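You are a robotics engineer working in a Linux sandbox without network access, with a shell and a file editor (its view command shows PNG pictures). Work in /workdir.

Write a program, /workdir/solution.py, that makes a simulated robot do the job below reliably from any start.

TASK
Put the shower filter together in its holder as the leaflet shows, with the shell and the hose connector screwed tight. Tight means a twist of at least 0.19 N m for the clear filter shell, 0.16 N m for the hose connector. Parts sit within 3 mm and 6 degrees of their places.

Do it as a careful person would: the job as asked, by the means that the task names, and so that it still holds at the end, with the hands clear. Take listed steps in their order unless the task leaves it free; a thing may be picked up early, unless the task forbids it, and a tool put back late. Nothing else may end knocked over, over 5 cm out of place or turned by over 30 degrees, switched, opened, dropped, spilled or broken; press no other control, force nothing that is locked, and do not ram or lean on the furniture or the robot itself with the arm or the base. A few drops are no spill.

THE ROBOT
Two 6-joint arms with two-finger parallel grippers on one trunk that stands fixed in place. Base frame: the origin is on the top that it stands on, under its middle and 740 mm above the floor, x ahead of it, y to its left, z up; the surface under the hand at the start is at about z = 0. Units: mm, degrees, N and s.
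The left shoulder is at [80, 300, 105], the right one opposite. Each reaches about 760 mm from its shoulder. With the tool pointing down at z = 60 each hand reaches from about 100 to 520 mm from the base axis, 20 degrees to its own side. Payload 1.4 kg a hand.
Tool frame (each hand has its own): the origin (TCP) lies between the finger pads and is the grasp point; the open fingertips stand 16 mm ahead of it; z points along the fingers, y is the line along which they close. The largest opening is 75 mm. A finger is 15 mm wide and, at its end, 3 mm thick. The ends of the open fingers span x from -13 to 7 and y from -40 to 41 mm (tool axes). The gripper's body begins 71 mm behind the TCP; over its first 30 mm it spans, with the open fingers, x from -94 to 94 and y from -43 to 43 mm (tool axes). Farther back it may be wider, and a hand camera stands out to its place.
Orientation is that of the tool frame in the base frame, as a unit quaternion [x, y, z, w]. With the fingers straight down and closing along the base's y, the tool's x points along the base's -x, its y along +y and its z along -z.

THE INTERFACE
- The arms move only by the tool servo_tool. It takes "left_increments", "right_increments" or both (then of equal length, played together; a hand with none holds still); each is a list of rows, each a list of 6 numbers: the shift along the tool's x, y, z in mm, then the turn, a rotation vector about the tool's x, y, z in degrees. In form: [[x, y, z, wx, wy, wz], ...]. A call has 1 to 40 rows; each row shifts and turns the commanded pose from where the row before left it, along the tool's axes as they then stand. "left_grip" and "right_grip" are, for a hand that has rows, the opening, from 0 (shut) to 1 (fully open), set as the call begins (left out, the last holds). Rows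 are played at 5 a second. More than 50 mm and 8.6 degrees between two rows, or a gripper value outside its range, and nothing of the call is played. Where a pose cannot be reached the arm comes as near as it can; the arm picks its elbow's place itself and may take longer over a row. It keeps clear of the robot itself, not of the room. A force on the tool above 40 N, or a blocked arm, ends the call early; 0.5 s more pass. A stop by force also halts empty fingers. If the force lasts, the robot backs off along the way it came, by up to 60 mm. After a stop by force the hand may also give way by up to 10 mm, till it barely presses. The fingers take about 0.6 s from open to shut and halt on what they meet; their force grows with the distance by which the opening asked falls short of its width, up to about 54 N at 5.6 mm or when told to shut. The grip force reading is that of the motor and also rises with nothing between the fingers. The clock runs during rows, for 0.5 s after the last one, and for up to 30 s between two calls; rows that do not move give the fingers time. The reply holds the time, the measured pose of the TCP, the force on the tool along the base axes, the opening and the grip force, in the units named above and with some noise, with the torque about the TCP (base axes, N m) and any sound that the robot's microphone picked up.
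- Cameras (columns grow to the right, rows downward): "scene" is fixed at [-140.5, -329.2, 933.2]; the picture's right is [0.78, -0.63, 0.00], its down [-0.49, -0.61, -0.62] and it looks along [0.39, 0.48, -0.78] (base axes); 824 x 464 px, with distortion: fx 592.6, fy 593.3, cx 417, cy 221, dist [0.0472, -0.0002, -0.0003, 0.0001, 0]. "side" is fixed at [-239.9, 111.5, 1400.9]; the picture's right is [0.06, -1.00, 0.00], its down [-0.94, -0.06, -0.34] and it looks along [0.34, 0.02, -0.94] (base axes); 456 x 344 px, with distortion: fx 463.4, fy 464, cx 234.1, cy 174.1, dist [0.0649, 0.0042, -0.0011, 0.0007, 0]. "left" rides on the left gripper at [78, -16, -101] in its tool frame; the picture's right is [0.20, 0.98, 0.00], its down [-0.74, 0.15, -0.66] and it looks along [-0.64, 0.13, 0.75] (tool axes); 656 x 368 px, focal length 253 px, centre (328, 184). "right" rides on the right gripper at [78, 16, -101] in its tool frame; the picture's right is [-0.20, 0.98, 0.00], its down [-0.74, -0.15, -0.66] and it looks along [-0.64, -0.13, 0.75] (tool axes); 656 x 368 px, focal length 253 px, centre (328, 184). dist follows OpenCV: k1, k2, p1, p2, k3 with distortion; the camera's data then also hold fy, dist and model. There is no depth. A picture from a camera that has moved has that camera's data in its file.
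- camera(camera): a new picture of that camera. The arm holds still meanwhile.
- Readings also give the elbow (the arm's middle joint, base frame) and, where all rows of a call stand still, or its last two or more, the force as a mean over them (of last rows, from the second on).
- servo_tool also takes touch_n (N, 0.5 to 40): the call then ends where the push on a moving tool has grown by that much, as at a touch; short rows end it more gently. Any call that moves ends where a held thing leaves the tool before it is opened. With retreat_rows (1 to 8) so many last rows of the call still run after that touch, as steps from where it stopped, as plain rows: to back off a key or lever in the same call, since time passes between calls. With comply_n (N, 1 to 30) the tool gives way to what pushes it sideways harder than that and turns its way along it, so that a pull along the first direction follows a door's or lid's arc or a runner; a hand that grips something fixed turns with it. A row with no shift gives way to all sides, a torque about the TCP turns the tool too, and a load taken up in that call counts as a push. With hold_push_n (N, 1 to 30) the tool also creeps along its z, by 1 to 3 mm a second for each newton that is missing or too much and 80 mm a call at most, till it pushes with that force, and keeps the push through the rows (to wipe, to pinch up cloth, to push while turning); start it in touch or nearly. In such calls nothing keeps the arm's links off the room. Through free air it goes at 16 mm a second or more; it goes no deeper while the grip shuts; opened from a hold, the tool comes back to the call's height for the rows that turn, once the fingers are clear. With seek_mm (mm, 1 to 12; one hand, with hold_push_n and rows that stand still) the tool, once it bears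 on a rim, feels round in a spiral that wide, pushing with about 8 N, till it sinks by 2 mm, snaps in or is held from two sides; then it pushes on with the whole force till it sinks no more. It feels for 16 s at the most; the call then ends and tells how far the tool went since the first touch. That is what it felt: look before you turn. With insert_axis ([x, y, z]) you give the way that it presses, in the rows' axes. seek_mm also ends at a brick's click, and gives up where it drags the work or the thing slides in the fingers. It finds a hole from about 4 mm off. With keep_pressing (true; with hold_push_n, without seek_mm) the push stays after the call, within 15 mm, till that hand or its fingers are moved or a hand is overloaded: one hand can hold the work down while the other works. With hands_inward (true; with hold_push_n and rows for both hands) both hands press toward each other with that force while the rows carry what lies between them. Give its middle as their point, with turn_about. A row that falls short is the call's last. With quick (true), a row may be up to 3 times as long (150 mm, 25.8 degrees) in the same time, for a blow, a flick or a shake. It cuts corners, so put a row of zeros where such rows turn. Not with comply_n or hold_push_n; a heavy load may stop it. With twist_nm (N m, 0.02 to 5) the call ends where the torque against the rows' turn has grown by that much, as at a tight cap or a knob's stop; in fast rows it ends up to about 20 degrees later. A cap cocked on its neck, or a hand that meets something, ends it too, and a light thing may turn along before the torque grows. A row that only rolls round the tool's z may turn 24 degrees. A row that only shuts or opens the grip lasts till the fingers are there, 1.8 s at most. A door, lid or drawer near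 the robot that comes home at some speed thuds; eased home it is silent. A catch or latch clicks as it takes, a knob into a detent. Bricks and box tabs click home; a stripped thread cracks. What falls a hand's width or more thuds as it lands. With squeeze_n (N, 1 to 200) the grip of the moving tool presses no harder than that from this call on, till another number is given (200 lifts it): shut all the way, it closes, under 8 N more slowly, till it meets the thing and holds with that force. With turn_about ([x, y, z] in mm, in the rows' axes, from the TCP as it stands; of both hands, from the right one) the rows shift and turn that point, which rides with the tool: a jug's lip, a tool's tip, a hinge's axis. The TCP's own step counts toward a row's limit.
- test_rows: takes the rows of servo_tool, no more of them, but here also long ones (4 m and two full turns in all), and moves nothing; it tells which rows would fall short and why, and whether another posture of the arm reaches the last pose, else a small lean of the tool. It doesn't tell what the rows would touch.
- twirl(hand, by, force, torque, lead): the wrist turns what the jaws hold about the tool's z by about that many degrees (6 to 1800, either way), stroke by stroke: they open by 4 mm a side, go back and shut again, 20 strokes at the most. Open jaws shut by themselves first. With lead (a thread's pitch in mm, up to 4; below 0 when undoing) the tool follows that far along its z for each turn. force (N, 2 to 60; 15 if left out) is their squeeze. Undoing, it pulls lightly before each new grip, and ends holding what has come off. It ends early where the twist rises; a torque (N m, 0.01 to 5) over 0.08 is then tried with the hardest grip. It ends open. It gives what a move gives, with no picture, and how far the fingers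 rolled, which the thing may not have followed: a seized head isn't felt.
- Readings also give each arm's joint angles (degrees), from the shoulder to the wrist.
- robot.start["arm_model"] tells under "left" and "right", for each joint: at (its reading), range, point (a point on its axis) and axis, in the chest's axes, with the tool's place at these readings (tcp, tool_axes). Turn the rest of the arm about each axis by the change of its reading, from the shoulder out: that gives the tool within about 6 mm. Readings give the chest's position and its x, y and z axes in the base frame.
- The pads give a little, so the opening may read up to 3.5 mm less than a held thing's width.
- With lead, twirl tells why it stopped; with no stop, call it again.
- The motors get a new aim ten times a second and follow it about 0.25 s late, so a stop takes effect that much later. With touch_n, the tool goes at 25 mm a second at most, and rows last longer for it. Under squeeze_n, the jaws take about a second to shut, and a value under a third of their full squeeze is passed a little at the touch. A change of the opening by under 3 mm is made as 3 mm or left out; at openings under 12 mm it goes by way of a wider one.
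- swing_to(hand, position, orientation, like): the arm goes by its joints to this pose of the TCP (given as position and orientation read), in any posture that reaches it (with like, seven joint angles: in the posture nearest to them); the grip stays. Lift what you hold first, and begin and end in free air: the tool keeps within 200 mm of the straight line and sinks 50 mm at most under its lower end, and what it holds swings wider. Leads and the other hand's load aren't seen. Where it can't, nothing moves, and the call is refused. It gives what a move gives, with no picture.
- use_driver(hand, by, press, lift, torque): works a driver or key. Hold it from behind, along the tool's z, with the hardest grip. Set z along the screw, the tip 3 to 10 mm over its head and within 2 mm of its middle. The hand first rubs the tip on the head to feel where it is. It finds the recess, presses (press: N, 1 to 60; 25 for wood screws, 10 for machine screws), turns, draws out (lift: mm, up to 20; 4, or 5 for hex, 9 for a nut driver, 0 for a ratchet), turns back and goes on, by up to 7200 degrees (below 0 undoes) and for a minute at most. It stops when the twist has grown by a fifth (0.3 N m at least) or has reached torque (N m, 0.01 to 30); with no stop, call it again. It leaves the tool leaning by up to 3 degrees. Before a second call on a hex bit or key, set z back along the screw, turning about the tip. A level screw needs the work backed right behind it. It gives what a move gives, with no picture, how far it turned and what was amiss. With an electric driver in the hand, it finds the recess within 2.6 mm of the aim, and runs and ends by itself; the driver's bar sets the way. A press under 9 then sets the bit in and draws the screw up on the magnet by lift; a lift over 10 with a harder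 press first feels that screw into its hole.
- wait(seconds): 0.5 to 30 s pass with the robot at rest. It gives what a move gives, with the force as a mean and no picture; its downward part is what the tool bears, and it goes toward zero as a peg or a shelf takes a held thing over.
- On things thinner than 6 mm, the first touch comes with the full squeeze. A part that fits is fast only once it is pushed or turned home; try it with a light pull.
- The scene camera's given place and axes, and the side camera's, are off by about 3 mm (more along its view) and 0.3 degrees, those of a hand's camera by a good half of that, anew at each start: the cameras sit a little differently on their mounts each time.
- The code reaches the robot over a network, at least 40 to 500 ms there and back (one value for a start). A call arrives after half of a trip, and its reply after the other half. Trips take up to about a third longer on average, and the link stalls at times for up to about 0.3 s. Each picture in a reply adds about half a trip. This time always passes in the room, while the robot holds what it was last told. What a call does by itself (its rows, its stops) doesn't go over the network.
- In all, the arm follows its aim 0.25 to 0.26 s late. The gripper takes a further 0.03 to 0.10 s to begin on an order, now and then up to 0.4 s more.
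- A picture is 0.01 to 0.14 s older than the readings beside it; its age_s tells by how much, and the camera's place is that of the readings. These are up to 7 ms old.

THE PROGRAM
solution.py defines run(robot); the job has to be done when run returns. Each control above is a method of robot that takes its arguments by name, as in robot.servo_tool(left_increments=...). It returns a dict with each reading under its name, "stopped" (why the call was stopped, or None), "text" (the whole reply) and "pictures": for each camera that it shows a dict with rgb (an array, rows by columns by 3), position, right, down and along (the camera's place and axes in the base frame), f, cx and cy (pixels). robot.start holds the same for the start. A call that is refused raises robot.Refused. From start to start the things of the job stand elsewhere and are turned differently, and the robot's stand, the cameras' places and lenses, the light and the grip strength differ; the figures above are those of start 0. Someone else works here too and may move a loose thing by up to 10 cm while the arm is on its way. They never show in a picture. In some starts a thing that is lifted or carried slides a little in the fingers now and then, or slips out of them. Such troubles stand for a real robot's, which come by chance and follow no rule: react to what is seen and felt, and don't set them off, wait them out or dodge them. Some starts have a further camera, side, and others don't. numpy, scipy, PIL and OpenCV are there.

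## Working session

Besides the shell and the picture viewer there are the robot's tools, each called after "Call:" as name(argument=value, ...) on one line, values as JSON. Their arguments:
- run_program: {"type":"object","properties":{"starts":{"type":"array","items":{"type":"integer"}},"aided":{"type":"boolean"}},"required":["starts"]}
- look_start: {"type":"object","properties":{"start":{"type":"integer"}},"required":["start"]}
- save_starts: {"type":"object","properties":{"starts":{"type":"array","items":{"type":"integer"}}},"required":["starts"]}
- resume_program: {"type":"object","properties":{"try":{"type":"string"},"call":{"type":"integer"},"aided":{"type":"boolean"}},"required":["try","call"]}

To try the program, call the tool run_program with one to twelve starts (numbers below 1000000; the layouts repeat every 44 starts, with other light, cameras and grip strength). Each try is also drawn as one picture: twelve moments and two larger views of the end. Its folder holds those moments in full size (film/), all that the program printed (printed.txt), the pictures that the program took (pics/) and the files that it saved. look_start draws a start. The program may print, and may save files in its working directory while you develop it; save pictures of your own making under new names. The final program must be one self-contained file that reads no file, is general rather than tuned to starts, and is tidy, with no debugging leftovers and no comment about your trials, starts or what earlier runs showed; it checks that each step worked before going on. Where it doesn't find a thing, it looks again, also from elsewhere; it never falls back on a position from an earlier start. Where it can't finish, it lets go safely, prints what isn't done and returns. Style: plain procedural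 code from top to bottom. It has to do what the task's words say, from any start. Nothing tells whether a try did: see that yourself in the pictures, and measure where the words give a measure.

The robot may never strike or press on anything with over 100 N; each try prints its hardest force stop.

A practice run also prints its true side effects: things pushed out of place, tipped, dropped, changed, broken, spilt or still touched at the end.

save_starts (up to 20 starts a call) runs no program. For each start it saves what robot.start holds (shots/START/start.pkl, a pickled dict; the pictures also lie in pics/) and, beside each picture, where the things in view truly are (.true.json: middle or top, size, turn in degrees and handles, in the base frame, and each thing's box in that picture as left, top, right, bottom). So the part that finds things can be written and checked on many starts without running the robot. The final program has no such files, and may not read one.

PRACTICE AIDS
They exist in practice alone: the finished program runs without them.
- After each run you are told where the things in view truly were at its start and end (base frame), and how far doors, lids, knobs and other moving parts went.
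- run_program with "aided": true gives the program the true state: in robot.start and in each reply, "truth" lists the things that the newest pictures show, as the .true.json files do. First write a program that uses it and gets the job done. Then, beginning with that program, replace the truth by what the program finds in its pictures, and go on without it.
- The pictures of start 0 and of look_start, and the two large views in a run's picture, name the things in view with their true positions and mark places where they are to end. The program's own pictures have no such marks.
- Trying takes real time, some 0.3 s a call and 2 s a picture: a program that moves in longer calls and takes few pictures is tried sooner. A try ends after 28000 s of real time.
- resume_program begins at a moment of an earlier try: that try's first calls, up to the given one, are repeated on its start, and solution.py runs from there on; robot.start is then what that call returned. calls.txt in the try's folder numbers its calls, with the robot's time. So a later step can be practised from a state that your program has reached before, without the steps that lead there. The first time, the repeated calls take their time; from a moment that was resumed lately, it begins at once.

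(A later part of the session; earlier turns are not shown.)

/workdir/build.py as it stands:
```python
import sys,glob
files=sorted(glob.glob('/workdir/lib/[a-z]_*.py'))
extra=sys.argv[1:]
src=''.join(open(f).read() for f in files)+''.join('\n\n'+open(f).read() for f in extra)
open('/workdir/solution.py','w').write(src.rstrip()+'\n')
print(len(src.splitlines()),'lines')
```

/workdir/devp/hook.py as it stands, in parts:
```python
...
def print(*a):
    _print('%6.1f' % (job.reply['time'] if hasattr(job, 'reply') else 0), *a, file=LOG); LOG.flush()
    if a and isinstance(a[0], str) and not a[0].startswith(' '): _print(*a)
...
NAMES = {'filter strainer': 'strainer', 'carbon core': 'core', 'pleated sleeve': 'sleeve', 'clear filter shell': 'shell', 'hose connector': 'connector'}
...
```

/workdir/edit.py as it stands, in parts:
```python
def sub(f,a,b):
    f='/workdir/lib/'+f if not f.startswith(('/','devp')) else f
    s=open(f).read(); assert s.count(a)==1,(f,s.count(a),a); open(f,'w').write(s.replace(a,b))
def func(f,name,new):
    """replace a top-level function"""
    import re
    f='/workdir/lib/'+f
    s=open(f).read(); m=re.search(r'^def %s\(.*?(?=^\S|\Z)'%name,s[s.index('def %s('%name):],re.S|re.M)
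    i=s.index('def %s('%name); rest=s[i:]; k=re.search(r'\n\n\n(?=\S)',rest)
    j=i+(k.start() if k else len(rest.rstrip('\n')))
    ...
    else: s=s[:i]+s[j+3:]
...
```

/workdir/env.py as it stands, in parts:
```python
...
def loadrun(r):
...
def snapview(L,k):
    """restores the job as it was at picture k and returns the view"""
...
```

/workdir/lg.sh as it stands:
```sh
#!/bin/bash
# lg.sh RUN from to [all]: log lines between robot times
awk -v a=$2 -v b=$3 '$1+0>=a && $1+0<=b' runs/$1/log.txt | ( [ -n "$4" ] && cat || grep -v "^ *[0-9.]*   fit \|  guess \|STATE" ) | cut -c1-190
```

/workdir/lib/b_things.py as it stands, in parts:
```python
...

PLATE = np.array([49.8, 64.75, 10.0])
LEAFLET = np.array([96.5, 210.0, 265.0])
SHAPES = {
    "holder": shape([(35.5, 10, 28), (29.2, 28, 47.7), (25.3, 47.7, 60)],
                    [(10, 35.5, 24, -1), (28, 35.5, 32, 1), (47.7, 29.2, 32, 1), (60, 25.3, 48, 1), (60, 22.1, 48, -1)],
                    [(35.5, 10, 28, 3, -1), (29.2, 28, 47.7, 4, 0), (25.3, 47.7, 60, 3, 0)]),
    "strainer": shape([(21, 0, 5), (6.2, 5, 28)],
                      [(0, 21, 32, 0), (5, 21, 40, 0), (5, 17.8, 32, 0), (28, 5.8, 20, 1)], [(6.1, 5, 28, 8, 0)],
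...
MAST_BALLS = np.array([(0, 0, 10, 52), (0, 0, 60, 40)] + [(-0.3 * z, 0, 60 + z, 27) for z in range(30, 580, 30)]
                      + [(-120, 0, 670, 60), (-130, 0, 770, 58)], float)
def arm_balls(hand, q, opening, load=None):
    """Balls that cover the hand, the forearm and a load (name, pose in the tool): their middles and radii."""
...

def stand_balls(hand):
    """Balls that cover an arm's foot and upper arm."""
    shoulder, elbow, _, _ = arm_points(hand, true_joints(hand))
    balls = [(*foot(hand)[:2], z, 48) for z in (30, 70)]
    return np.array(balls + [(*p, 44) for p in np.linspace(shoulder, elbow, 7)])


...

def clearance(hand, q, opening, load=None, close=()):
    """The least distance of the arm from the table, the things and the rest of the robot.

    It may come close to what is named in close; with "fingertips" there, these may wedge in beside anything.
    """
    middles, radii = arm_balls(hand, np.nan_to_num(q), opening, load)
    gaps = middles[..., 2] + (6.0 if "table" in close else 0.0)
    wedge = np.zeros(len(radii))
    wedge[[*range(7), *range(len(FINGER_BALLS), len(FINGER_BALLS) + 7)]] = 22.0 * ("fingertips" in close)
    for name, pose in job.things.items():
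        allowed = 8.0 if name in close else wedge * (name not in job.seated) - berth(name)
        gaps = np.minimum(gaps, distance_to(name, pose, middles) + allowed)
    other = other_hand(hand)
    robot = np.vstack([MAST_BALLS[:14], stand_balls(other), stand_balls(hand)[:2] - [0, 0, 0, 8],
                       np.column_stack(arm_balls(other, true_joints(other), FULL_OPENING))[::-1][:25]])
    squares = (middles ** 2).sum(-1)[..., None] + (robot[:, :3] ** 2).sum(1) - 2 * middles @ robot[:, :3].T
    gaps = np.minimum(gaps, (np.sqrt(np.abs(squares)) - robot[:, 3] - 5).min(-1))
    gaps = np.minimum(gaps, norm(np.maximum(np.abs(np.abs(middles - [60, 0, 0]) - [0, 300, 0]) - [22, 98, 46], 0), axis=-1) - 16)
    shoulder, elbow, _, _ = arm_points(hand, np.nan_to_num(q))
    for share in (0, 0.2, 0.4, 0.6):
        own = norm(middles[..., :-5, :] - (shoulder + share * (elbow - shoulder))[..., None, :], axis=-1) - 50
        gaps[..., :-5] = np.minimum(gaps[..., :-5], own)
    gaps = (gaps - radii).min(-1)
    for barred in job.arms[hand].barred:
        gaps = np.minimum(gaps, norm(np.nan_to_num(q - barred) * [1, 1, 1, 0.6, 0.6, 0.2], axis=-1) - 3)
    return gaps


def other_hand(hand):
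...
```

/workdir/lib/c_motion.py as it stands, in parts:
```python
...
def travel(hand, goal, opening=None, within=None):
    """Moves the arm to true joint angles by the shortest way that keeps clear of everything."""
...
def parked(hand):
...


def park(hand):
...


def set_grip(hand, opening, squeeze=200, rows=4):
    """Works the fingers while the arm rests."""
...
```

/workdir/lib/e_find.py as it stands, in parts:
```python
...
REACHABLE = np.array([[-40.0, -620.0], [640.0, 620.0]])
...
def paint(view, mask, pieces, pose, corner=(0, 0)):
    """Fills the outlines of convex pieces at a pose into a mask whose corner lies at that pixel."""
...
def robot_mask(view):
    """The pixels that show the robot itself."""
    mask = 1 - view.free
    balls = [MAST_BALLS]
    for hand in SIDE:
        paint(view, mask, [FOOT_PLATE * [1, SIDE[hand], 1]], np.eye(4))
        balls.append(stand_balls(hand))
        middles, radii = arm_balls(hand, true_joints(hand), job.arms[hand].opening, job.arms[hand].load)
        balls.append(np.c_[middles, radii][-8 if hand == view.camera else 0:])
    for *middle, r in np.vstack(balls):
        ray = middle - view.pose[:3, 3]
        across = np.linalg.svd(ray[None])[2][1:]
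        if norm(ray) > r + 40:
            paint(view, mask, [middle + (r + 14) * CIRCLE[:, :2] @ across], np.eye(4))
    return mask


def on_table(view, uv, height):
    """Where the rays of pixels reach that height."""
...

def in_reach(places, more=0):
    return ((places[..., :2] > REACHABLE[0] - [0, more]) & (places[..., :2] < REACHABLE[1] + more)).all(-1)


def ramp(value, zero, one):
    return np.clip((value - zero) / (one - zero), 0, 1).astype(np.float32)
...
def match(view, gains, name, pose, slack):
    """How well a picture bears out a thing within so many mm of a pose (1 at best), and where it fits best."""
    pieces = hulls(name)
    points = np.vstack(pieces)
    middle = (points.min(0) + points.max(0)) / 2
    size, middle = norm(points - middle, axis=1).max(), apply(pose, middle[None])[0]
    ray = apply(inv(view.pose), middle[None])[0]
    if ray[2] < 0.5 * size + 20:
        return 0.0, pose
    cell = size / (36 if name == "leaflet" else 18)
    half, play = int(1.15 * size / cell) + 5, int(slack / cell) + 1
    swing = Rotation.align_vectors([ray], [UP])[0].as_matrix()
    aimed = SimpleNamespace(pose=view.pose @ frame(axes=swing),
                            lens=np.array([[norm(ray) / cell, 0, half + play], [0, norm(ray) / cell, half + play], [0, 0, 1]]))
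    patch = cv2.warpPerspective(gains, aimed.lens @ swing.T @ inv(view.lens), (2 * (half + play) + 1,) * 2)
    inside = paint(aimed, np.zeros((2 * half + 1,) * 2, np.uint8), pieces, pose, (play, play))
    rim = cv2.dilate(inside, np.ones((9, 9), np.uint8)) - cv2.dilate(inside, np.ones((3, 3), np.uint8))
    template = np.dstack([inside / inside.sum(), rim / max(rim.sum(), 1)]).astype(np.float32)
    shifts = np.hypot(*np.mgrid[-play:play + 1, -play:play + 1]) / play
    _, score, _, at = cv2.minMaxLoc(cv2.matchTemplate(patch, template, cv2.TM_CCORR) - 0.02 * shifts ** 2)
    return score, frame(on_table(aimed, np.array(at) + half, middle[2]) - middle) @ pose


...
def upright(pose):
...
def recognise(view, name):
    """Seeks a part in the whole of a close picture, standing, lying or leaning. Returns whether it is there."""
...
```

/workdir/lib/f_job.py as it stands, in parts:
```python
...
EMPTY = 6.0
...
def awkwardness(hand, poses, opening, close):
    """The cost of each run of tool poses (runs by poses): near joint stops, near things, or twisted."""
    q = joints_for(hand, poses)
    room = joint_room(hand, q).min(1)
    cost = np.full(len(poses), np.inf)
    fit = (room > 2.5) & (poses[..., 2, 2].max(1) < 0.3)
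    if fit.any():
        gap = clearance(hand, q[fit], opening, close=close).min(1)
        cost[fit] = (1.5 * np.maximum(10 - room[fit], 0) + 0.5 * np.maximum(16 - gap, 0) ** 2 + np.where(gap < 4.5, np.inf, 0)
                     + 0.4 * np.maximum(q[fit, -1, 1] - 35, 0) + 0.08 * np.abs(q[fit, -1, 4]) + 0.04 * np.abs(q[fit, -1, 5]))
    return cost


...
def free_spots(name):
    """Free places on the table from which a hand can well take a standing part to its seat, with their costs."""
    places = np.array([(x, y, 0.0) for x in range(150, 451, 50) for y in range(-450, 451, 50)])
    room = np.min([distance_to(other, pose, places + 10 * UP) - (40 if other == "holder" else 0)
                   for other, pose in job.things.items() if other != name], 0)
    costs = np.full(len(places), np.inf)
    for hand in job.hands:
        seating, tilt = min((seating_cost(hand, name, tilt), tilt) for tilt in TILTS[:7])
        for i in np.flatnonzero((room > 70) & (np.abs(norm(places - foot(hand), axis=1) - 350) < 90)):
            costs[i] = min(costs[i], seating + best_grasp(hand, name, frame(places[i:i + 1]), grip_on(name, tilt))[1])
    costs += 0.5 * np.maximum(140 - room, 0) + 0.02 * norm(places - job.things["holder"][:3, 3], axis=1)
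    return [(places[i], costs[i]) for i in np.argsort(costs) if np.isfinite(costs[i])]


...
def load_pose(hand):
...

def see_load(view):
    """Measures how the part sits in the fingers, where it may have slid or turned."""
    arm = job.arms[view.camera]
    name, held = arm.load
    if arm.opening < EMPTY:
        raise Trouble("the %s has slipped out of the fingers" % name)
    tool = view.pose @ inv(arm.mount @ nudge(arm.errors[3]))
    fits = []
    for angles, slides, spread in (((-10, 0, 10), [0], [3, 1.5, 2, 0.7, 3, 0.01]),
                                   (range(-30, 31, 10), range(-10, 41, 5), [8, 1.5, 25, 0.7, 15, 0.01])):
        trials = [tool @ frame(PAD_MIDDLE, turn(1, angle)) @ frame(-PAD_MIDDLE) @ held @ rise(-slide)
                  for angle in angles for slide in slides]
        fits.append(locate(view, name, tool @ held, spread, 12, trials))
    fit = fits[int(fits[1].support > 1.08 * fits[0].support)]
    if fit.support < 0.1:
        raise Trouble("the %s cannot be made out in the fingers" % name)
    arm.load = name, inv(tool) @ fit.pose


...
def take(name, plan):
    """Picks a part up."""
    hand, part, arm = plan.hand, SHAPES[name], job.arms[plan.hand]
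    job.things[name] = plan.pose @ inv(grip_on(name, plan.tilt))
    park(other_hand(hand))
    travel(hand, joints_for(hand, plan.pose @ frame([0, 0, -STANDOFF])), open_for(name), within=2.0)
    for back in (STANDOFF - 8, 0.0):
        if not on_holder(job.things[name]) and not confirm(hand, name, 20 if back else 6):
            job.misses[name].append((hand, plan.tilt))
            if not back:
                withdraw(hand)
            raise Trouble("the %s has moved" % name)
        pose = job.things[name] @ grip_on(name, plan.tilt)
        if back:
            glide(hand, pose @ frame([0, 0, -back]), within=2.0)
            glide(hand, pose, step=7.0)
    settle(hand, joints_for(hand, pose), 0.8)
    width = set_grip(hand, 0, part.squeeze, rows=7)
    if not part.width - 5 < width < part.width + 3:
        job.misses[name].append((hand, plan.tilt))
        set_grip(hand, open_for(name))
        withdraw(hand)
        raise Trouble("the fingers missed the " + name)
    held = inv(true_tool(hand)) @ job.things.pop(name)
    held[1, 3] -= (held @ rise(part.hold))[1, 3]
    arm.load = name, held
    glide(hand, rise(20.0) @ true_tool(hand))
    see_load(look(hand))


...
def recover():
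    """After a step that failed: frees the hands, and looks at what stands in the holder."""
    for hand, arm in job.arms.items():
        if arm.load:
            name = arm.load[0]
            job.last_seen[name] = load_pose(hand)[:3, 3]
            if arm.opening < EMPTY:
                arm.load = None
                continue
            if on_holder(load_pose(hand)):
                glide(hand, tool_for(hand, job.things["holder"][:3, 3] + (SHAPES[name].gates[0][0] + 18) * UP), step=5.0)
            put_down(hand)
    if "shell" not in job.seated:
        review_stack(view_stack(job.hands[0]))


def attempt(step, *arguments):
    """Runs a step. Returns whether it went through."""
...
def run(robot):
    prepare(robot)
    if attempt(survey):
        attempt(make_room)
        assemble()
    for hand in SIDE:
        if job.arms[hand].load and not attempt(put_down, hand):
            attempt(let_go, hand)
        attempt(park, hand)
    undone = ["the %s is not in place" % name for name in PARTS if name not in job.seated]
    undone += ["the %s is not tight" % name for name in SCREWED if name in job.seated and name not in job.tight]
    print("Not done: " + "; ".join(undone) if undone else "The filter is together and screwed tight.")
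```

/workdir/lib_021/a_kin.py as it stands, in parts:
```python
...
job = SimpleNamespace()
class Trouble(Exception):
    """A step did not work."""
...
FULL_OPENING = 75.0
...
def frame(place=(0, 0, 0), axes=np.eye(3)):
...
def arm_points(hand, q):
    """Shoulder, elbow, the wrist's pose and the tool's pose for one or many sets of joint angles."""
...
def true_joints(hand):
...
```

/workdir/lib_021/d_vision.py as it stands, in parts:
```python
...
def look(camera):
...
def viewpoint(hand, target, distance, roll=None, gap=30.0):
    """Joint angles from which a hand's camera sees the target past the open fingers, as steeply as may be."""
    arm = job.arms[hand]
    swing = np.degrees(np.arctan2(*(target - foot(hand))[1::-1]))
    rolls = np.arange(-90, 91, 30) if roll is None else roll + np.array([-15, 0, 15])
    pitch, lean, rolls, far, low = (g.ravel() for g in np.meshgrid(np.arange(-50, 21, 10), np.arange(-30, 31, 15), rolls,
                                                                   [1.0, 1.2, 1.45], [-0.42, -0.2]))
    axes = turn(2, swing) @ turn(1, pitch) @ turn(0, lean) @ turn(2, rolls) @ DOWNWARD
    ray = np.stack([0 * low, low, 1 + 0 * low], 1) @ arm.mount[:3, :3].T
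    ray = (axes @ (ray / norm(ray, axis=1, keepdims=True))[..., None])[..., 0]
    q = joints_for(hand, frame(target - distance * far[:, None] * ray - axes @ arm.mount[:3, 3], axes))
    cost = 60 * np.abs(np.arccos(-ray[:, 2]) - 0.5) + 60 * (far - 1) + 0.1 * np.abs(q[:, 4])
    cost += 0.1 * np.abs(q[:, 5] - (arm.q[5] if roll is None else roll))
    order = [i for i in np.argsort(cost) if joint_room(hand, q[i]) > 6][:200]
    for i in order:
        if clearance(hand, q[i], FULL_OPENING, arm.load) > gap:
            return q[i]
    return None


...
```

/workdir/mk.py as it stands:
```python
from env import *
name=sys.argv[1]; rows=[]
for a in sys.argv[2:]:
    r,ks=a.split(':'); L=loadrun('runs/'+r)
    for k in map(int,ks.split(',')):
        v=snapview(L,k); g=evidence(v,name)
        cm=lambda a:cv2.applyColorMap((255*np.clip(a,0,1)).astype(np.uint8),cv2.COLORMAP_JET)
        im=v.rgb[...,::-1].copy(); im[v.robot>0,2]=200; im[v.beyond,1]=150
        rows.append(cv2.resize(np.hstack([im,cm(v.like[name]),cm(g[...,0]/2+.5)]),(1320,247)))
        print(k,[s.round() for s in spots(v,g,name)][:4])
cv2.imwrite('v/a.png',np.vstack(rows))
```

View /workdir/v/a.png

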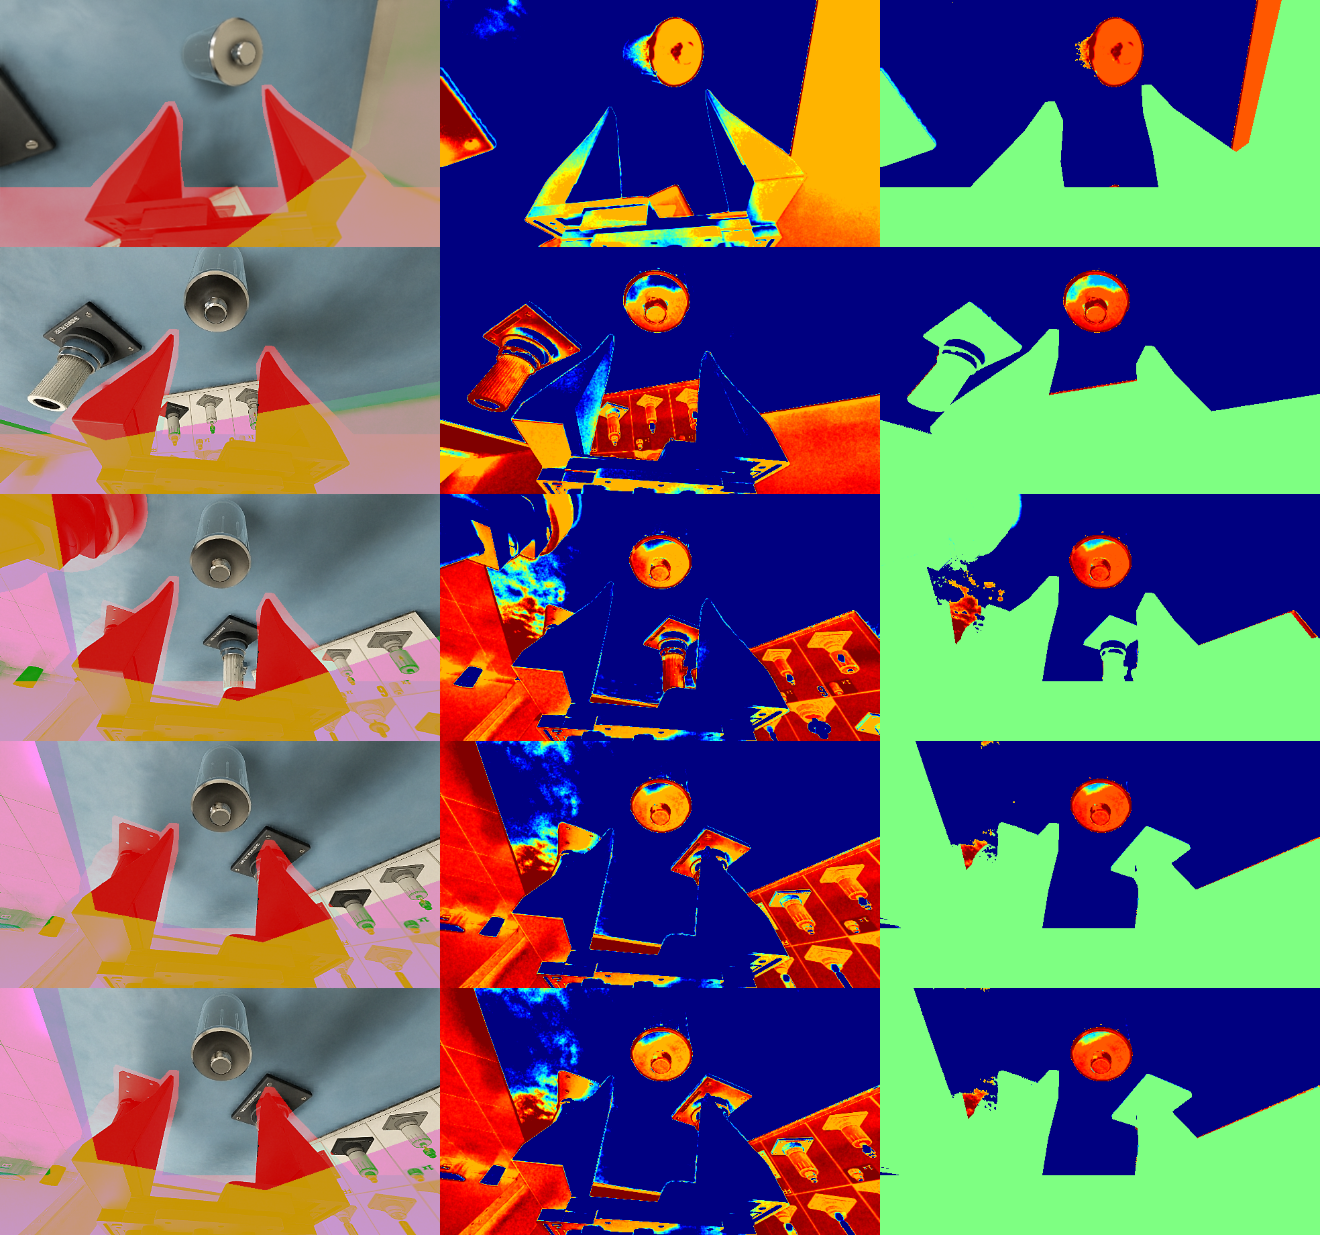

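```bash
cd /workdir && cp -r lib lib_022 && cat > ch1.py <<'E'
from edit import *
sub('b_things','''PLATE = np.array([49.8, 64.75, 10.0])
''','''BENCH = np.array([[-370.0, -700.0], [480.0, 700.0]])  # From the holder, which is screwed to it; walls stand beyond it.
PLATE = np.array([49.8, 64.75, 10.0])
''')
sub('b_things','''def clearance(hand, q, opening, load=None, close=()):
    """The least distance of the arm from the table, the things and the rest of the robot.

    It may come close to what is named in close; with "fingertips" there, these may wedge in beside anything.
    """
    middles, radii = arm_balls(hand, np.nan_to_num(q), opening, load)
    gaps = middles[..., 2] + (6.0 if "table" in close else 0.0)
''','''def bench():
    """The corners of the bench's top, as far as they are known."""
    return BENCH + job.things["holder"][:2, 3] if "holder" in job.things else np.array([[-200.0, -900.0], [800.0, 900.0]])


def clearance(hand, q, opening, load=None, close=(), planned=False):
    """The least distance of the arm from the table, the walls, the things and the rest of the robot.

    It may come close to what is named in close; with "fingertips" there, these may wedge in beside anything.
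    For a move that is only planned, the other arm counts as parked.
    """
    middles, radii = arm_balls(hand, np.nan_to_num(q), opening, load)
    gaps = np.minimum(middles[..., 2] + (6.0 if "table" in close else 0.0), (bench()[1] + 45 - middles[..., :2]).min(-1))
''')
sub('b_things','''    robot = np.vstack([MAST_BALLS[:14], stand_balls(other), stand_balls(hand)[:2] - [0, 0, 0, 8],
                       np.column_stack(arm_balls(other, true_joints(other), FULL_OPENING))[::-1][:25]])
''','''    posture = parked(other) if planned else true_joints(other)
    robot = np.vstack([MAST_BALLS[:14], stand_balls(other, posture), stand_balls(hand, posture)[:2] - [0, 0, 0, 8],
                       np.column_stack(arm_balls(other, posture, FULL_OPENING))[::-1][:25]])
''')
sub('b_things','''def stand_balls(hand):''','''def stand_balls(hand, q):''')
sub('b_things','''    shoulder, elbow, _, _ = arm_points(hand, true_joints(hand))
    balls = [(*foot''','''    shoulder, elbow, _, _ = arm_points(hand, q)
    balls = [(*foot''')
sub('e_find','balls.append(stand_balls(hand))','balls.append(stand_balls(hand, true_joints(hand)))')
sub('d_vision','clearance(hand, q[i], FULL_OPENING, arm.load) > gap','clearance(hand, q[i], FULL_OPENING, arm.load, planned=True) > gap')
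sub('f_job','clearance(hand, q[fit], opening, close=close)','clearance(hand, q[fit], opening, close=close, planned=True)')
func('e_find','in_reach','''def in_reach(places, more=0):
    """Which places lie on the bench and within reach, or so much farther."""
    low, high = np.maximum(REACHABLE[0] - [0, more], bench()[0]), np.minimum(REACHABLE[1] + more, bench()[1])
    return ((places[..., :2] > low) & (places[..., :2] < high)).all(-1)
''')
sub('e_find','''    template = np.dstack([inside / inside.sum()''','''    if name == "shell" and upright(pose):  # From above, its clear wall hardly shows: its cap has to tell.
        inside = inside + 5 * paint(aimed, np.zeros_like(inside), pieces[2:], pose, (play, play))
    template = np.dstack([inside / inside.sum()''')
sub('e_find','''    return score, frame(on_table(aimed, np.array(at) + half, middle[2]) - middle) @ pose
''','''    shift = on_table(aimed, np.array(at) + half, middle[2]) - middle
    return score, frame(shift * [1, 1, 0] * (norm(shift) < 5 * (slack + cell))) @ pose
''')
sub('e_find','''        park(other_hand(hand))
        travel(hand, q, FULL_OPENING)
        yield look(hand)
''','''        if clearance(hand, q, FULL_OPENING, planned=True) > 15:
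            park(other_hand(hand))
            travel(hand, q, FULL_OPENING)
            yield look(hand)
''')
sub('f_job','''    costs = np.full(len(places), np.inf)
    for hand in job.hands:
        seating''','''    room = np.minimum(room, np.minimum(places[:, :2] - bench()[0], bench()[1] - places[:, :2]).min(1) - 60)
    costs = np.full(len(places), np.inf)
    for hand in job.hands:
        seating''')
sub('f_job','''def see_load(view):
    """Measures how the part sits in the fingers, where it may have slid or turned."""
    arm = job.arms[view.camera]
    name, held = arm.load
    if arm.opening < EMPTY:
        raise Trouble("the %s has slipped out of the fingers" % name)
''','''def still_holds(hand):
    """Whether the shut fingers have their load yet. A lost one is to be sought near the hand."""
    arm = job.arms[hand]
    if arm.opening < EMPTY:
        job.last_seen[arm.load[0]], arm.load = load_pose(hand)[:3, 3], None
    return arm.load is not None


def see_load(view):
    """Measures how the part sits in the fingers, where it may have slid or turned."""
    arm = job.arms[view.camera]
    name, held = arm.load
    if not still_holds(view.camera):
        raise Trouble("the %s has slipped out of the fingers" % name)
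''')
sub('f_job','''            job.last_seen[name] = load_pose(hand)[:3, 3]
            if arm.opening < EMPTY:
                arm.load = None
                continue
''','''            set_grip(hand, 0, SHAPES[name].squeeze, rows=8)
            if not still_holds(hand):
                continue
''')
sub('f_job','''        if job.arms[hand].load and not attempt(put_down, hand):
''','''        if job.arms[hand].load and not attempt(put_down, hand) and job.arms[hand].load:
''')
E
python3 ch1.py && cat > rc.py <<'E'
from env import *
import builtins
# rc.py name RUN:pics : recognise offline
name=sys.argv[1]
for a in sys.argv[2:]:
    r,ks=a.split(':'); L=loadrun('runs/'+r)
    for k in map(int,ks.split(',')):
        v=snapview(L,k)
        T=[t for t in L['rec'][k-1][2].get('truth',[]) if NAMES.get(t['name'])==name]
        print(k,[(t['centre'],t['tilt']) for t in T]); print(recognise(v,name))
E
OMP_NUM_THREADS=1 python3 rc.py shell 022_start1:149,171,176,194,223,250,277,286,447,452,462; ./lg.sh 022_start5 345 560 | grep -v "see_part conn"
```

```text
 349.1   detect shell pic 137 ['left'] 0.79 (array([337., 365.,  30.]), array([ 0.8, -0.6,  0. ])) [([329.0, 365.0, 29.0], 90)]
 349.1  plan shell left 70 False 168 lying
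 349.1   >> take ['shell'] call 137
 359.3    see_part shell 0.79 0.3
 365.5    see_part shell 0.71 0.29
 372.4   >> put_down ['left'] call 149
 391.2    dip [248.4 -50.7   0. ] -7.000000000000007 [-1.33, 1.61, 2.18]
 391.2   >> let_go ['left'] call 154
 395.4   >> inspect ['shell', 'left'] call 156
 400.4   detect shell pic 158 ['left'] 0.39 (array([ 197., -507.,   30.]), array([1., 0., 0.])) [([250.0, -52.0, 51.0], 0)]
 411.4   detect shell pic 161 ['right'] 0.54 (array([  34., -576.,   30.]), array([-0.1, -1. ,  0. ])) [([250.0, -52.0, 51.0], 0)]
 411.4   >> find ['shell'] call 161
 415.6   detect shell pic 164 ['scene', 'side'] 0.71 (array([  63., -562.,   30.]), array([-0.9, -0.5,  0. ])) [([250.0, -52.0, 51.0], 0)]
 415.6   >> inspect ['shell', 'right'] call 164
 420.7   detect shell pic 166 ['right'] 0.57 (array([ 236., -603.,   30.]), array([1. , 0.2, 0. ])) [([250.0, -52.0, 51.0], 0)]
 432.1   detect shell pic 169 ['right'] 0.16 (array([258., -53.,  50.]), array([0., 0., 1.])) [([250.0, -52.0, 51.0], 0)]
 443.3   detect shell pic 172 ['right'] 0.27 (array([258., -57.,  50.]), array([0., 0., 1.])) [([250.0, -52.0, 51.0], 0)]
 443.3   >> inspect ['shell', 'right'] call 172
 448.4   detect shell pic 174 ['right'] 0.18 (array([251., -54.,  50.]), array([0., 0., 1.])) [([250.0, -52.0, 51.0], 0)]
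 448.4  plan shell right 15 False 42 upright
 448.4   >> take ['shell'] call 174
 456.0    see_part shell 0.44 0.27
 460.7    see_part shell 0.48 0.29
 467.5   >> put_down ['right'] call 184
 467.5   REPLY 185 stopped in row 9 (right hand): the held thing left the tool; the commanded pose is now the measured one ["right joints allow a turn about the tool's z of: [120.0, -120.0]"
 471.0 Trouble: stopped in row 9 (right hand): the held thing left the tool; the commanded pose is now the measured one
 471.0   >> recover [] call 185
 471.0   >> put_down ['right'] call 185
 476.1 Trouble: the shell has slipped out of the fingers
 476.1   >> find ['shell'] call 187
 487.2   detect shell pic 191 ['scene', 'side'] 1.37 (array([247.,  46.,  30.]), array([0.2, 1. , 0. ])) [([240.0, 48.0, 29.0], 90)]
 487.2   >> inspect ['shell', 'right'] call 191
 494.5   detect shell pic 193 ['left'] 0.69 (array([244.,  36.,  30.]), array([-0.2, -1. ,  0. ])) [([240.0, 48.0, 29.0], 90)]
 494.5  plan shell left -60 False 84 lying
 494.5   >> take ['shell'] call 193
 504.0    see_part shell 0.01 0.2
 504.0   detect shell pic 197 ['left'] 0.19 (array([239.,  30.,  30.]), array([0.3, 1. , 0. ])) [([240.0, 48.0, 29.0], 90)]
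 510.9    see_part shell -0.16 0.23
 530.0   >> put_down ['left'] call 211
 548.4    dip [147.8   2.1   3.5] -7.0 [-0.11, 1.69, 6.01]
 548.4   >> let_go ['left'] call 216
 552.3   >> inspect ['shell', 'left'] call 218
 557.9   detect shell pic 220 ['left'] 0.55 (array([ 421., -490.,   30.]), array([-1. , -0.1,  0. ])) [([143.0, 0.0, 51.0], 0)]
 557.9  plan shell left 25 True 6 upright
 557.9   >> take ['shell'] call 220Traceback (most recent call last):
  File "/workdir/ch1.py", line 2, in <module>
    sub('b_things','''PLATE = np.array([49.8, 64.75, 10.0])
    ~~~^^^^^^^^^^^^^^^^^^^^^^^^^^^^^^^^^^^^^^^^^^^^^^^^^^^^
    ''','''BENCH = np.array([[-370.0, -700.0], [480.0, 700.0]])  # From the holder, which is screwed to it; walls stand beyond it.
    ^^^^^^^^^^^^^^^^^^^^^^^^^^^^^^^^^^^^^^^^^^^^^^^^^^^^^^^^^^^^^^^^^^^^^^^^^^^^^^^^^^^^^^^^^^^^^^^^^^^^^^^^^^^^^^^^^^^^^^^^^^^^^^
    PLATE = np.array([49.8, 64.75, 10.0])
    ^^^^^^^^^^^^^^^^^^^^^^^^^^^^^^^^^^^^^
    ''')
    ^^^^
  File "/workdir/edit.py", line 3, in sub
    s=open(f).read(); assert s.count(a)==1,(f,s.count(a),a); open(f,'w').write(s.replace(a,b))
      ~~~~^^^
FileNotFoundError: [Errno 2] No such file or directory: '/workdir/lib/b_things'
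python3.13: can't open file '/workdir/rc.py': [Errno 2] No such file or directory
```

```bash
cd /workdir && sed -i -E "s/^(sub|func)\('([a-f]_[a-z]+)'/\1('\2.py'/" ch1.py && python3 ch1.py && cat > rc.py <<'E'
from env import *
import builtins
# rc.py name RUN:pics : recognise offline
name=sys.argv[1]
for a in sys.argv[2:]:
    r,ks=a.split(':'); L=loadrun('runs/'+r)
    for k in map(int,ks.split(',')):
        v=snapview(L,k)
        T=[t for t in L['rec'][k-1][2].get('truth',[]) if NAMES.get(t['name'])==name]
        print(k,[(t['centre'],t['tilt']) for t in T]); print(recognise(v,name))
E
OMP_NUM_THREADS=1 python3 rc.py shell 022_start1:149,171,176,194,223,250,277,286,447,452,462 022_start5:158,174,193,197,220
```

```text
149 [([152.0, -99.0, 29.0], 90)]
   guess [1.5  1.2  0.32] [154. -99.  30.] [ 0.9  0.4 -0. ]
   guess [0.54 0.5  0.09] [151. -78.  61.] [-0.2  0.   1. ]
   guess [1.45 1.16 0.28] [154. -99.  30.] [ 0.9  0.4 -0. ]
   guess [1.28 1.18 0.32] [ 143. -103.   31.] [-0.9 -0.4  0. ]
True
171 [([301.0, 92.0, 51.0], 0)]
   guess [1.1  0.89 0.26] [297. 101.  51.] [-0. -0.  1.]
   guess [1.06 0.85 0.23] [297. 101.  51.] [-0. -0.  1.]
   guess [0.34 0.3  0.11] [292. 129.  29.] [ 0.9  0.5 -0. ]
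   guess [0.27 0.2  0.05] [315. 145.  30.] [-0.9 -0.5  0. ]
True
176 [([301.0, 92.0, 51.0], 0)]
   guess [1.16 0.85 0.33] [297. 101.  50.] [-0. -0.  1.]
   guess [1.19 0.88 0.33] [297. 100.  49.] [-0. -0.  1.]
   guess [0.49 0.21 0.19] [303.  99.  29.] [ 1.  -0.2 -0. ]
   guess [0.15 0.15 0.12] [295.  93.  29.] [-1.   0.2 -0. ]
True
194 [([151.0, 50.0, 51.0], 0)]
   guess [1.1  0.84 0.28] [150.  51.  50.] [-0. -0.  1.]
   guess [1.07 0.83 0.29] [149.  53.  51.] [0. 0. 1.]
   guess [-0.07 -0.1   0.1 ] [186.  27.  56.] [ 0.7 -0.5  0.5]
   guess [0.43 0.18 0.08] [177.  10.  30.] [-0.9  0.4  0. ]
True
223 [([198.0, 91.0, 51.0], 0)]
   guess [1.06 0.87 0.26] [195.  97.  51.] [-0. -0.  1.]
   guess [1.07 0.88 0.29] [195.  96.  52.] [-0. -0.  1.]
   guess [0.42 0.34 0.1 ] [183. 121.  30.] [0.8 0.7 0. ]
   guess [0.4  0.4  0.13] [175. 113.  47.] [-0.7 -0.6  0.5]
True
250 [([201.0, 90.0, 51.0], 0)]
   guess [1.1  0.88 0.28] [198.  96.  51.] [-0. -0.  1.]
   guess [1.1  0.88 0.27] [199.  96.  51.] [-0. -0.  1.]
   guess [0.4  0.32 0.11] [187. 120.  29.] [0.8 0.7 0. ]
   guess [0.32 0.32 0.13] [178. 110.  36.] [-0.7 -0.6  0.2]
True
277 [([150.0, -49.0, 51.0], 0)]
   guess [1.24 0.94 0.36] [151. -45.  52.] [0. 0. 1.]
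   guess [1.2  0.88 0.3 ] [152. -47.  50.] [ 0. -0.  1.]
   guess [0.22 0.1  0.09] [165. -66.  27.] [-0.3 -1.  -0. ]
   guess [0.41 0.22 0.1 ] [165. -95.  29.] [ 0.4  0.9 -0. ]
True
286 [([150.0, -49.0, 51.0], 0)]
   guess [0.73 0.4  0.21] [155. -44.  50.] [-0.  0.  1.]
False
447 [([150.0, -50.0, 51.0], 0)]
   guess [1.19 0.88 0.32] [149. -47.  51.] [-0.  0.  1.]
   guess [1.18 0.86 0.29] [150. -49.  50.] [ 0. -0.  1.]
   guess [0.25 0.11 0.1 ] [154. -71.  27.] [ 0.9 -0.5 -0. ]
   guess [0.3  0.18 0.11] [175. -97.  30.] [-0.8  0.6  0. ]
True
452 [([150.0, -50.0, 51.0], 0)]
   guess [1.05 0.81 0.22] [152. -46.  51.] [-0. -0.  1.]
   guess [1.05 0.81 0.22] [152. -44.  50.] [0. 0. 1.]
   guess [0.31 0.31 0.12] [157.  -1.  54.] [ 0.   0.9 -0.4]
   guess [0.57 0.24 0.09] [166.  -0.  30.] [ 0.1 -1.  -0. ]
True
462 [([150.0, -50.0, 51.0], 0)]
   guess [0.14 0.14 0.1 ] [530. 583.  29.] [ 1.  0. -0.]
False
158 [([250.0, -52.0, 51.0], 0)]
   guess [1.15 0.85 0.27] [255. -57.  50.] [0. 0. 1.]
   guess [1.15 0.86 0.27] [255. -57.  50.] [0. 0. 1.]
   guess [0.23 0.13 0.08] [267. -79.  27.] [-0.4 -0.9 -0. ]
   guess [0.45 0.18 0.07] [259. -95.  30.] [0.5 0.9 0. ]
True
174 [([250.0, -52.0, 51.0], 0)]
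   guess [1.14 0.91 0.31] [252. -55.  50.] [ 0. -0.  1.]
   guess [1.16 0.93 0.32] [252. -54.  50.] [ 0. -0.  1.]
   guess [0.27 0.19 0.11] [259. -26.  29.] [-0.3 -1.   0. ]
   guess [0.28 0.16 0.06] [256. -28.  29.] [ 0.3  1.  -0. ]
True
193 [([240.0, 48.0, 29.0], 90)]
   guess [1.38 1.   0.21] [246.  46.  29.] [0.2 1.  0. ]
   guess [0.5  0.44 0.11] [233.  71.  56.] [-0.5 -0.1  0.9]
   guess [1.38 1.   0.21] [246.  46.  29.] [ 0.2  1.  -0. ]
   guess [0.9  0.9  0.16] [243.  34.  30.] [-0.2 -1.  -0. ]
True
197 [([240.0, 48.0, 29.0], 90)]
   guess [0.51 0.42 0.08] [236.  17.  28.] [ 0.2  1.  -0. ]
False
220 [([143.0, 0.0, 51.0], 0)]
   guess [1.21 0.95 0.3 ] [146.   2.  53.] [0. 0. 1.]
   guess [1.19 0.93 0.29] [146.   2.  52.] [0. 0. 1.]
   guess [0.41 0.36 0.11] [155.  -3.  47.] [-0.8  0.4  0.5]
   guess [0.57 0.41 0.15] [170.  -8.  35.] [ 0.9 -0.4 -0.2]
True
```

```bash
cd /workdir && python3 mk.py shell 022_start5:193,197 022_start1:153,156 2>&1 | tail -3; grep -n "pic 15[0-9]\|pic 20[0-9]" runs/022_start1/log.txt | head -3; ./lg.sh 022_start1 345 360 all | head; ./lg.sh 022_start5 500 535 all
```

```text
    vars(job).update(pickle.loads(L['snap'][k])); cam=L['rec'][k-1][1]['camera']
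                                  ~~~~~~~~~^^^
KeyError: 156
372: 351.4   fit 211 pic 153 left fit_on_table shell sup 0.09 158 [-1.1  0.9 -2.3  1.8 -0.1  0. ] at [  27.1 -157.1   29.7]
373: 351.4   fit 212 pic 153 left fit_on_table shell sup 0.23 163 [-1.6 -3.2  1.7 -0.2 -0.1  0. ] at [ 108.2 -116.3   29.1]
375: 357.8   fit 213 pic 157 left fit_on_table shell sup 0.12 108 [ 0.8 -3.3  0.2 -5.  -0.1  0. ] at [124.4 -98.8  29.9]
 351.4   fit 211 pic 153 left fit_on_table shell sup 0.09 158 [-1.1  0.9 -2.3  1.8 -0.1  0. ] at [  27.1 -157.1   29.7]
 351.4   fit 212 pic 153 left fit_on_table shell sup 0.23 163 [-1.6 -3.2  1.7 -0.2 -0.1  0. ] at [ 108.2 -116.3   29.1]
 351.4    see_part shell -0.04 0.23
 357.8   fit 213 pic 157 left fit_on_table shell sup 0.12 108 [ 0.8 -3.3  0.2 -5.  -0.1  0. ] at [124.4 -98.8  29.9]
 357.8   fit 214 pic 157 left fit_on_table shell sup 0.35 117 [ 1.9  2.6 -1.6  0.5 -0.3  0. ] at [ 107.8 -119.4   31.1]
 357.8    see_part shell -0.35 0.35
 504.0   fit 240 pic 197 left fit_on_table shell sup 0.11 169 [-1.7  5.3  4.   0.  -0.1 -0. ] at [225.9 -26.6  28.8]
 504.0   fit 241 pic 197 left fit_on_table shell sup 0.20 168 [ 0.4 -4.5  1.3 -1.3  0.  -0. ] at [231.2  -1.7  29.1]
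 504.0    see_part shell 0.01 0.2
 504.0   detect shell pic 197 ['left'] 0.19 (array([239.,  30.,  30.]), array([0.3, 1. , 0. ])) [([240.0, 48.0, 29.0], 90)]
 504.0   fit 242 pic 197 left fit_on_table shell sup 0.11 169 [-1.7  5.3  4.   0.  -0.1 -0. ] at [225.9 -26.6  28.8]
 504.0   fit 243 pic 197 left fit_leaning shell sup 0.13 169 [-14.1   6.1   7.8   0.9   2.5   0. ] at [235.7 -20.7  15.9]
 504.0    guess [0.52 0.4  0.11] [236.  23.  29.] [ 0.2  1.  -0. ]
 510.9   fit 244 pic 201 left fit_on_table shell sup 0.15 158 [-3.5  4.6  3.   0.8 -0.2 -0. ] at [233.  -20.   26.9]
 510.9   fit 245 pic 201 left fit_on_table shell sup 0.23 140 [ 2.3 -3.9  0.7 -0.7 -0.4 -0. ] at [231.4  -2.3  31.2]
 510.9    see_part shell -0.16 0.23
 530.0   fit 246 pic 211 left see_load shell sup 0.20 123 [-3.2 -0.8  1.6 -0.1  0.8 -0. ] at [226.2   3.4  40. ]
 530.0   fit 247 pic 211 left see_load shell sup 0.30 122 [-0.8 -1.   2.8  0.1 -0.4  0. ] at [226.    4.7  42.4]
 530.0   >> put_down ['left'] call 211
```

```bash
cd /workdir && python3 mk.py shell 022_start5:193,197,201 022_start1:153,157 2>&1 | tail -3
```

```text
201 [array([218., -40.,   0.]), array([273.,  67.,   0.]), array([232., 114.,   0.]), array([287., 136.,   0.])]
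153 [array([128., -73.,   0.]), array([ 246., -335.,    0.]), array([225., -43.,   0.]), array([ 120., -179.,    0.])]
157 [array([217., -41.,   0.]), array([ 145., -107.,    0.]), array([261., -74.,   0.]), array([ 208., -290.,    0.])]
```

View /workdir/v/a.png

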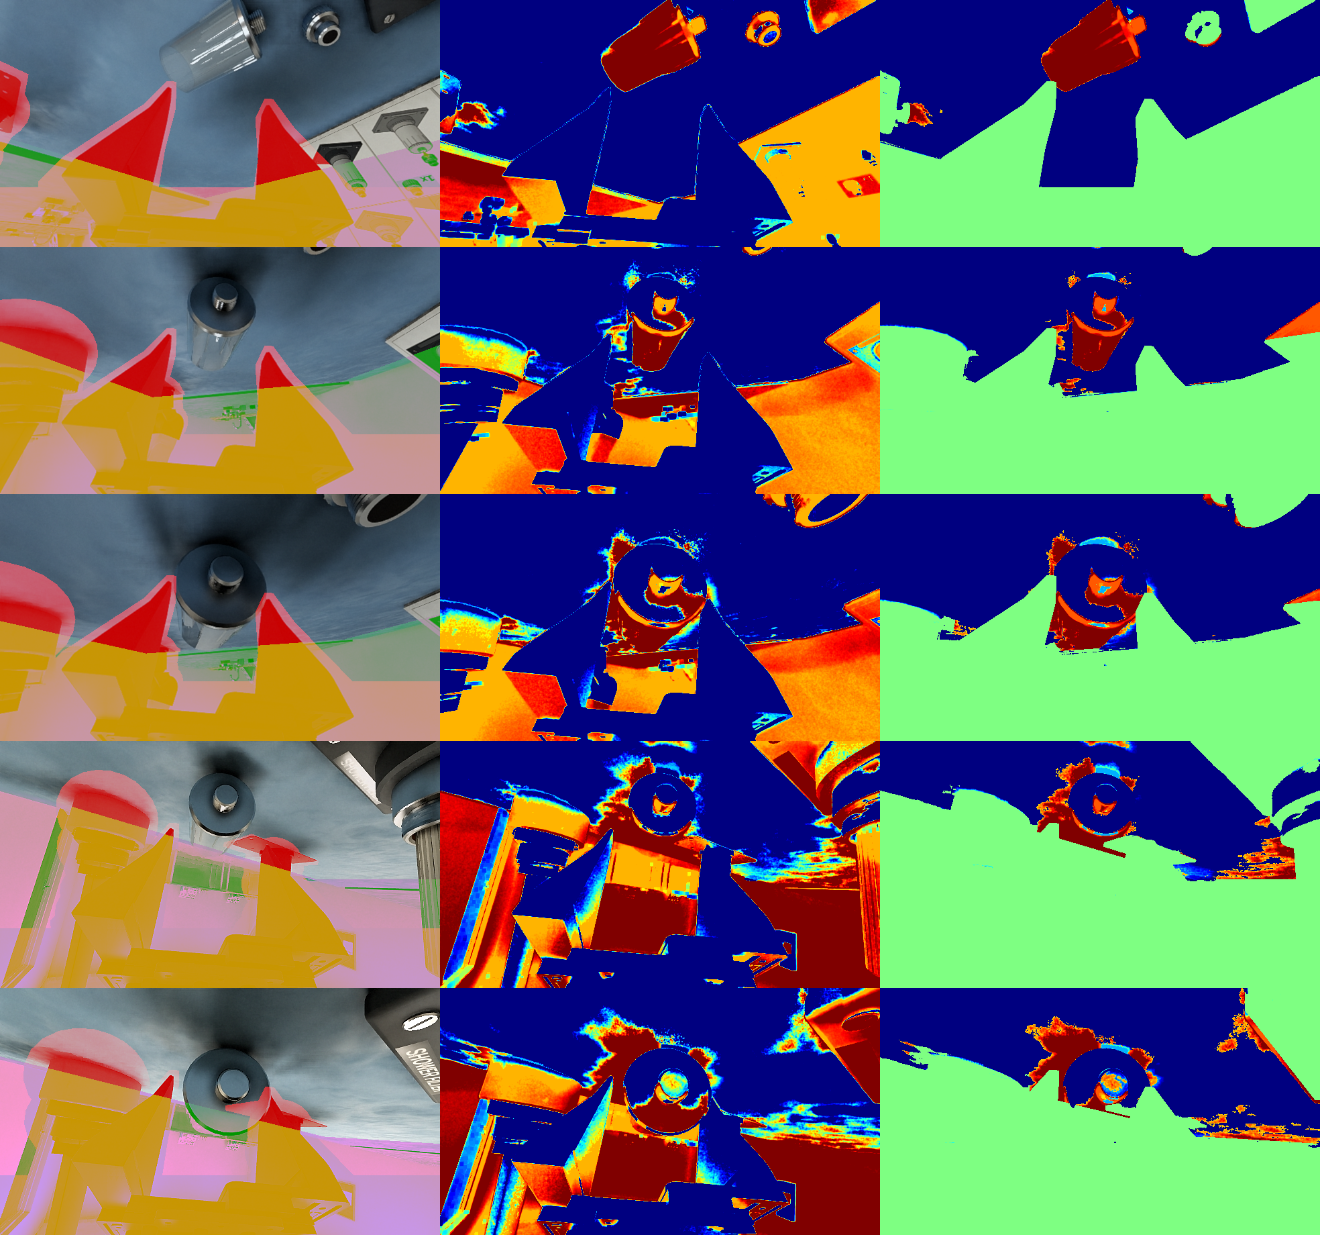

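```bash
cd /workdir && python3 build.py devp/hook.py devp/wrap.py && python3 -c "import solution"
```

```text
1825 lines
```

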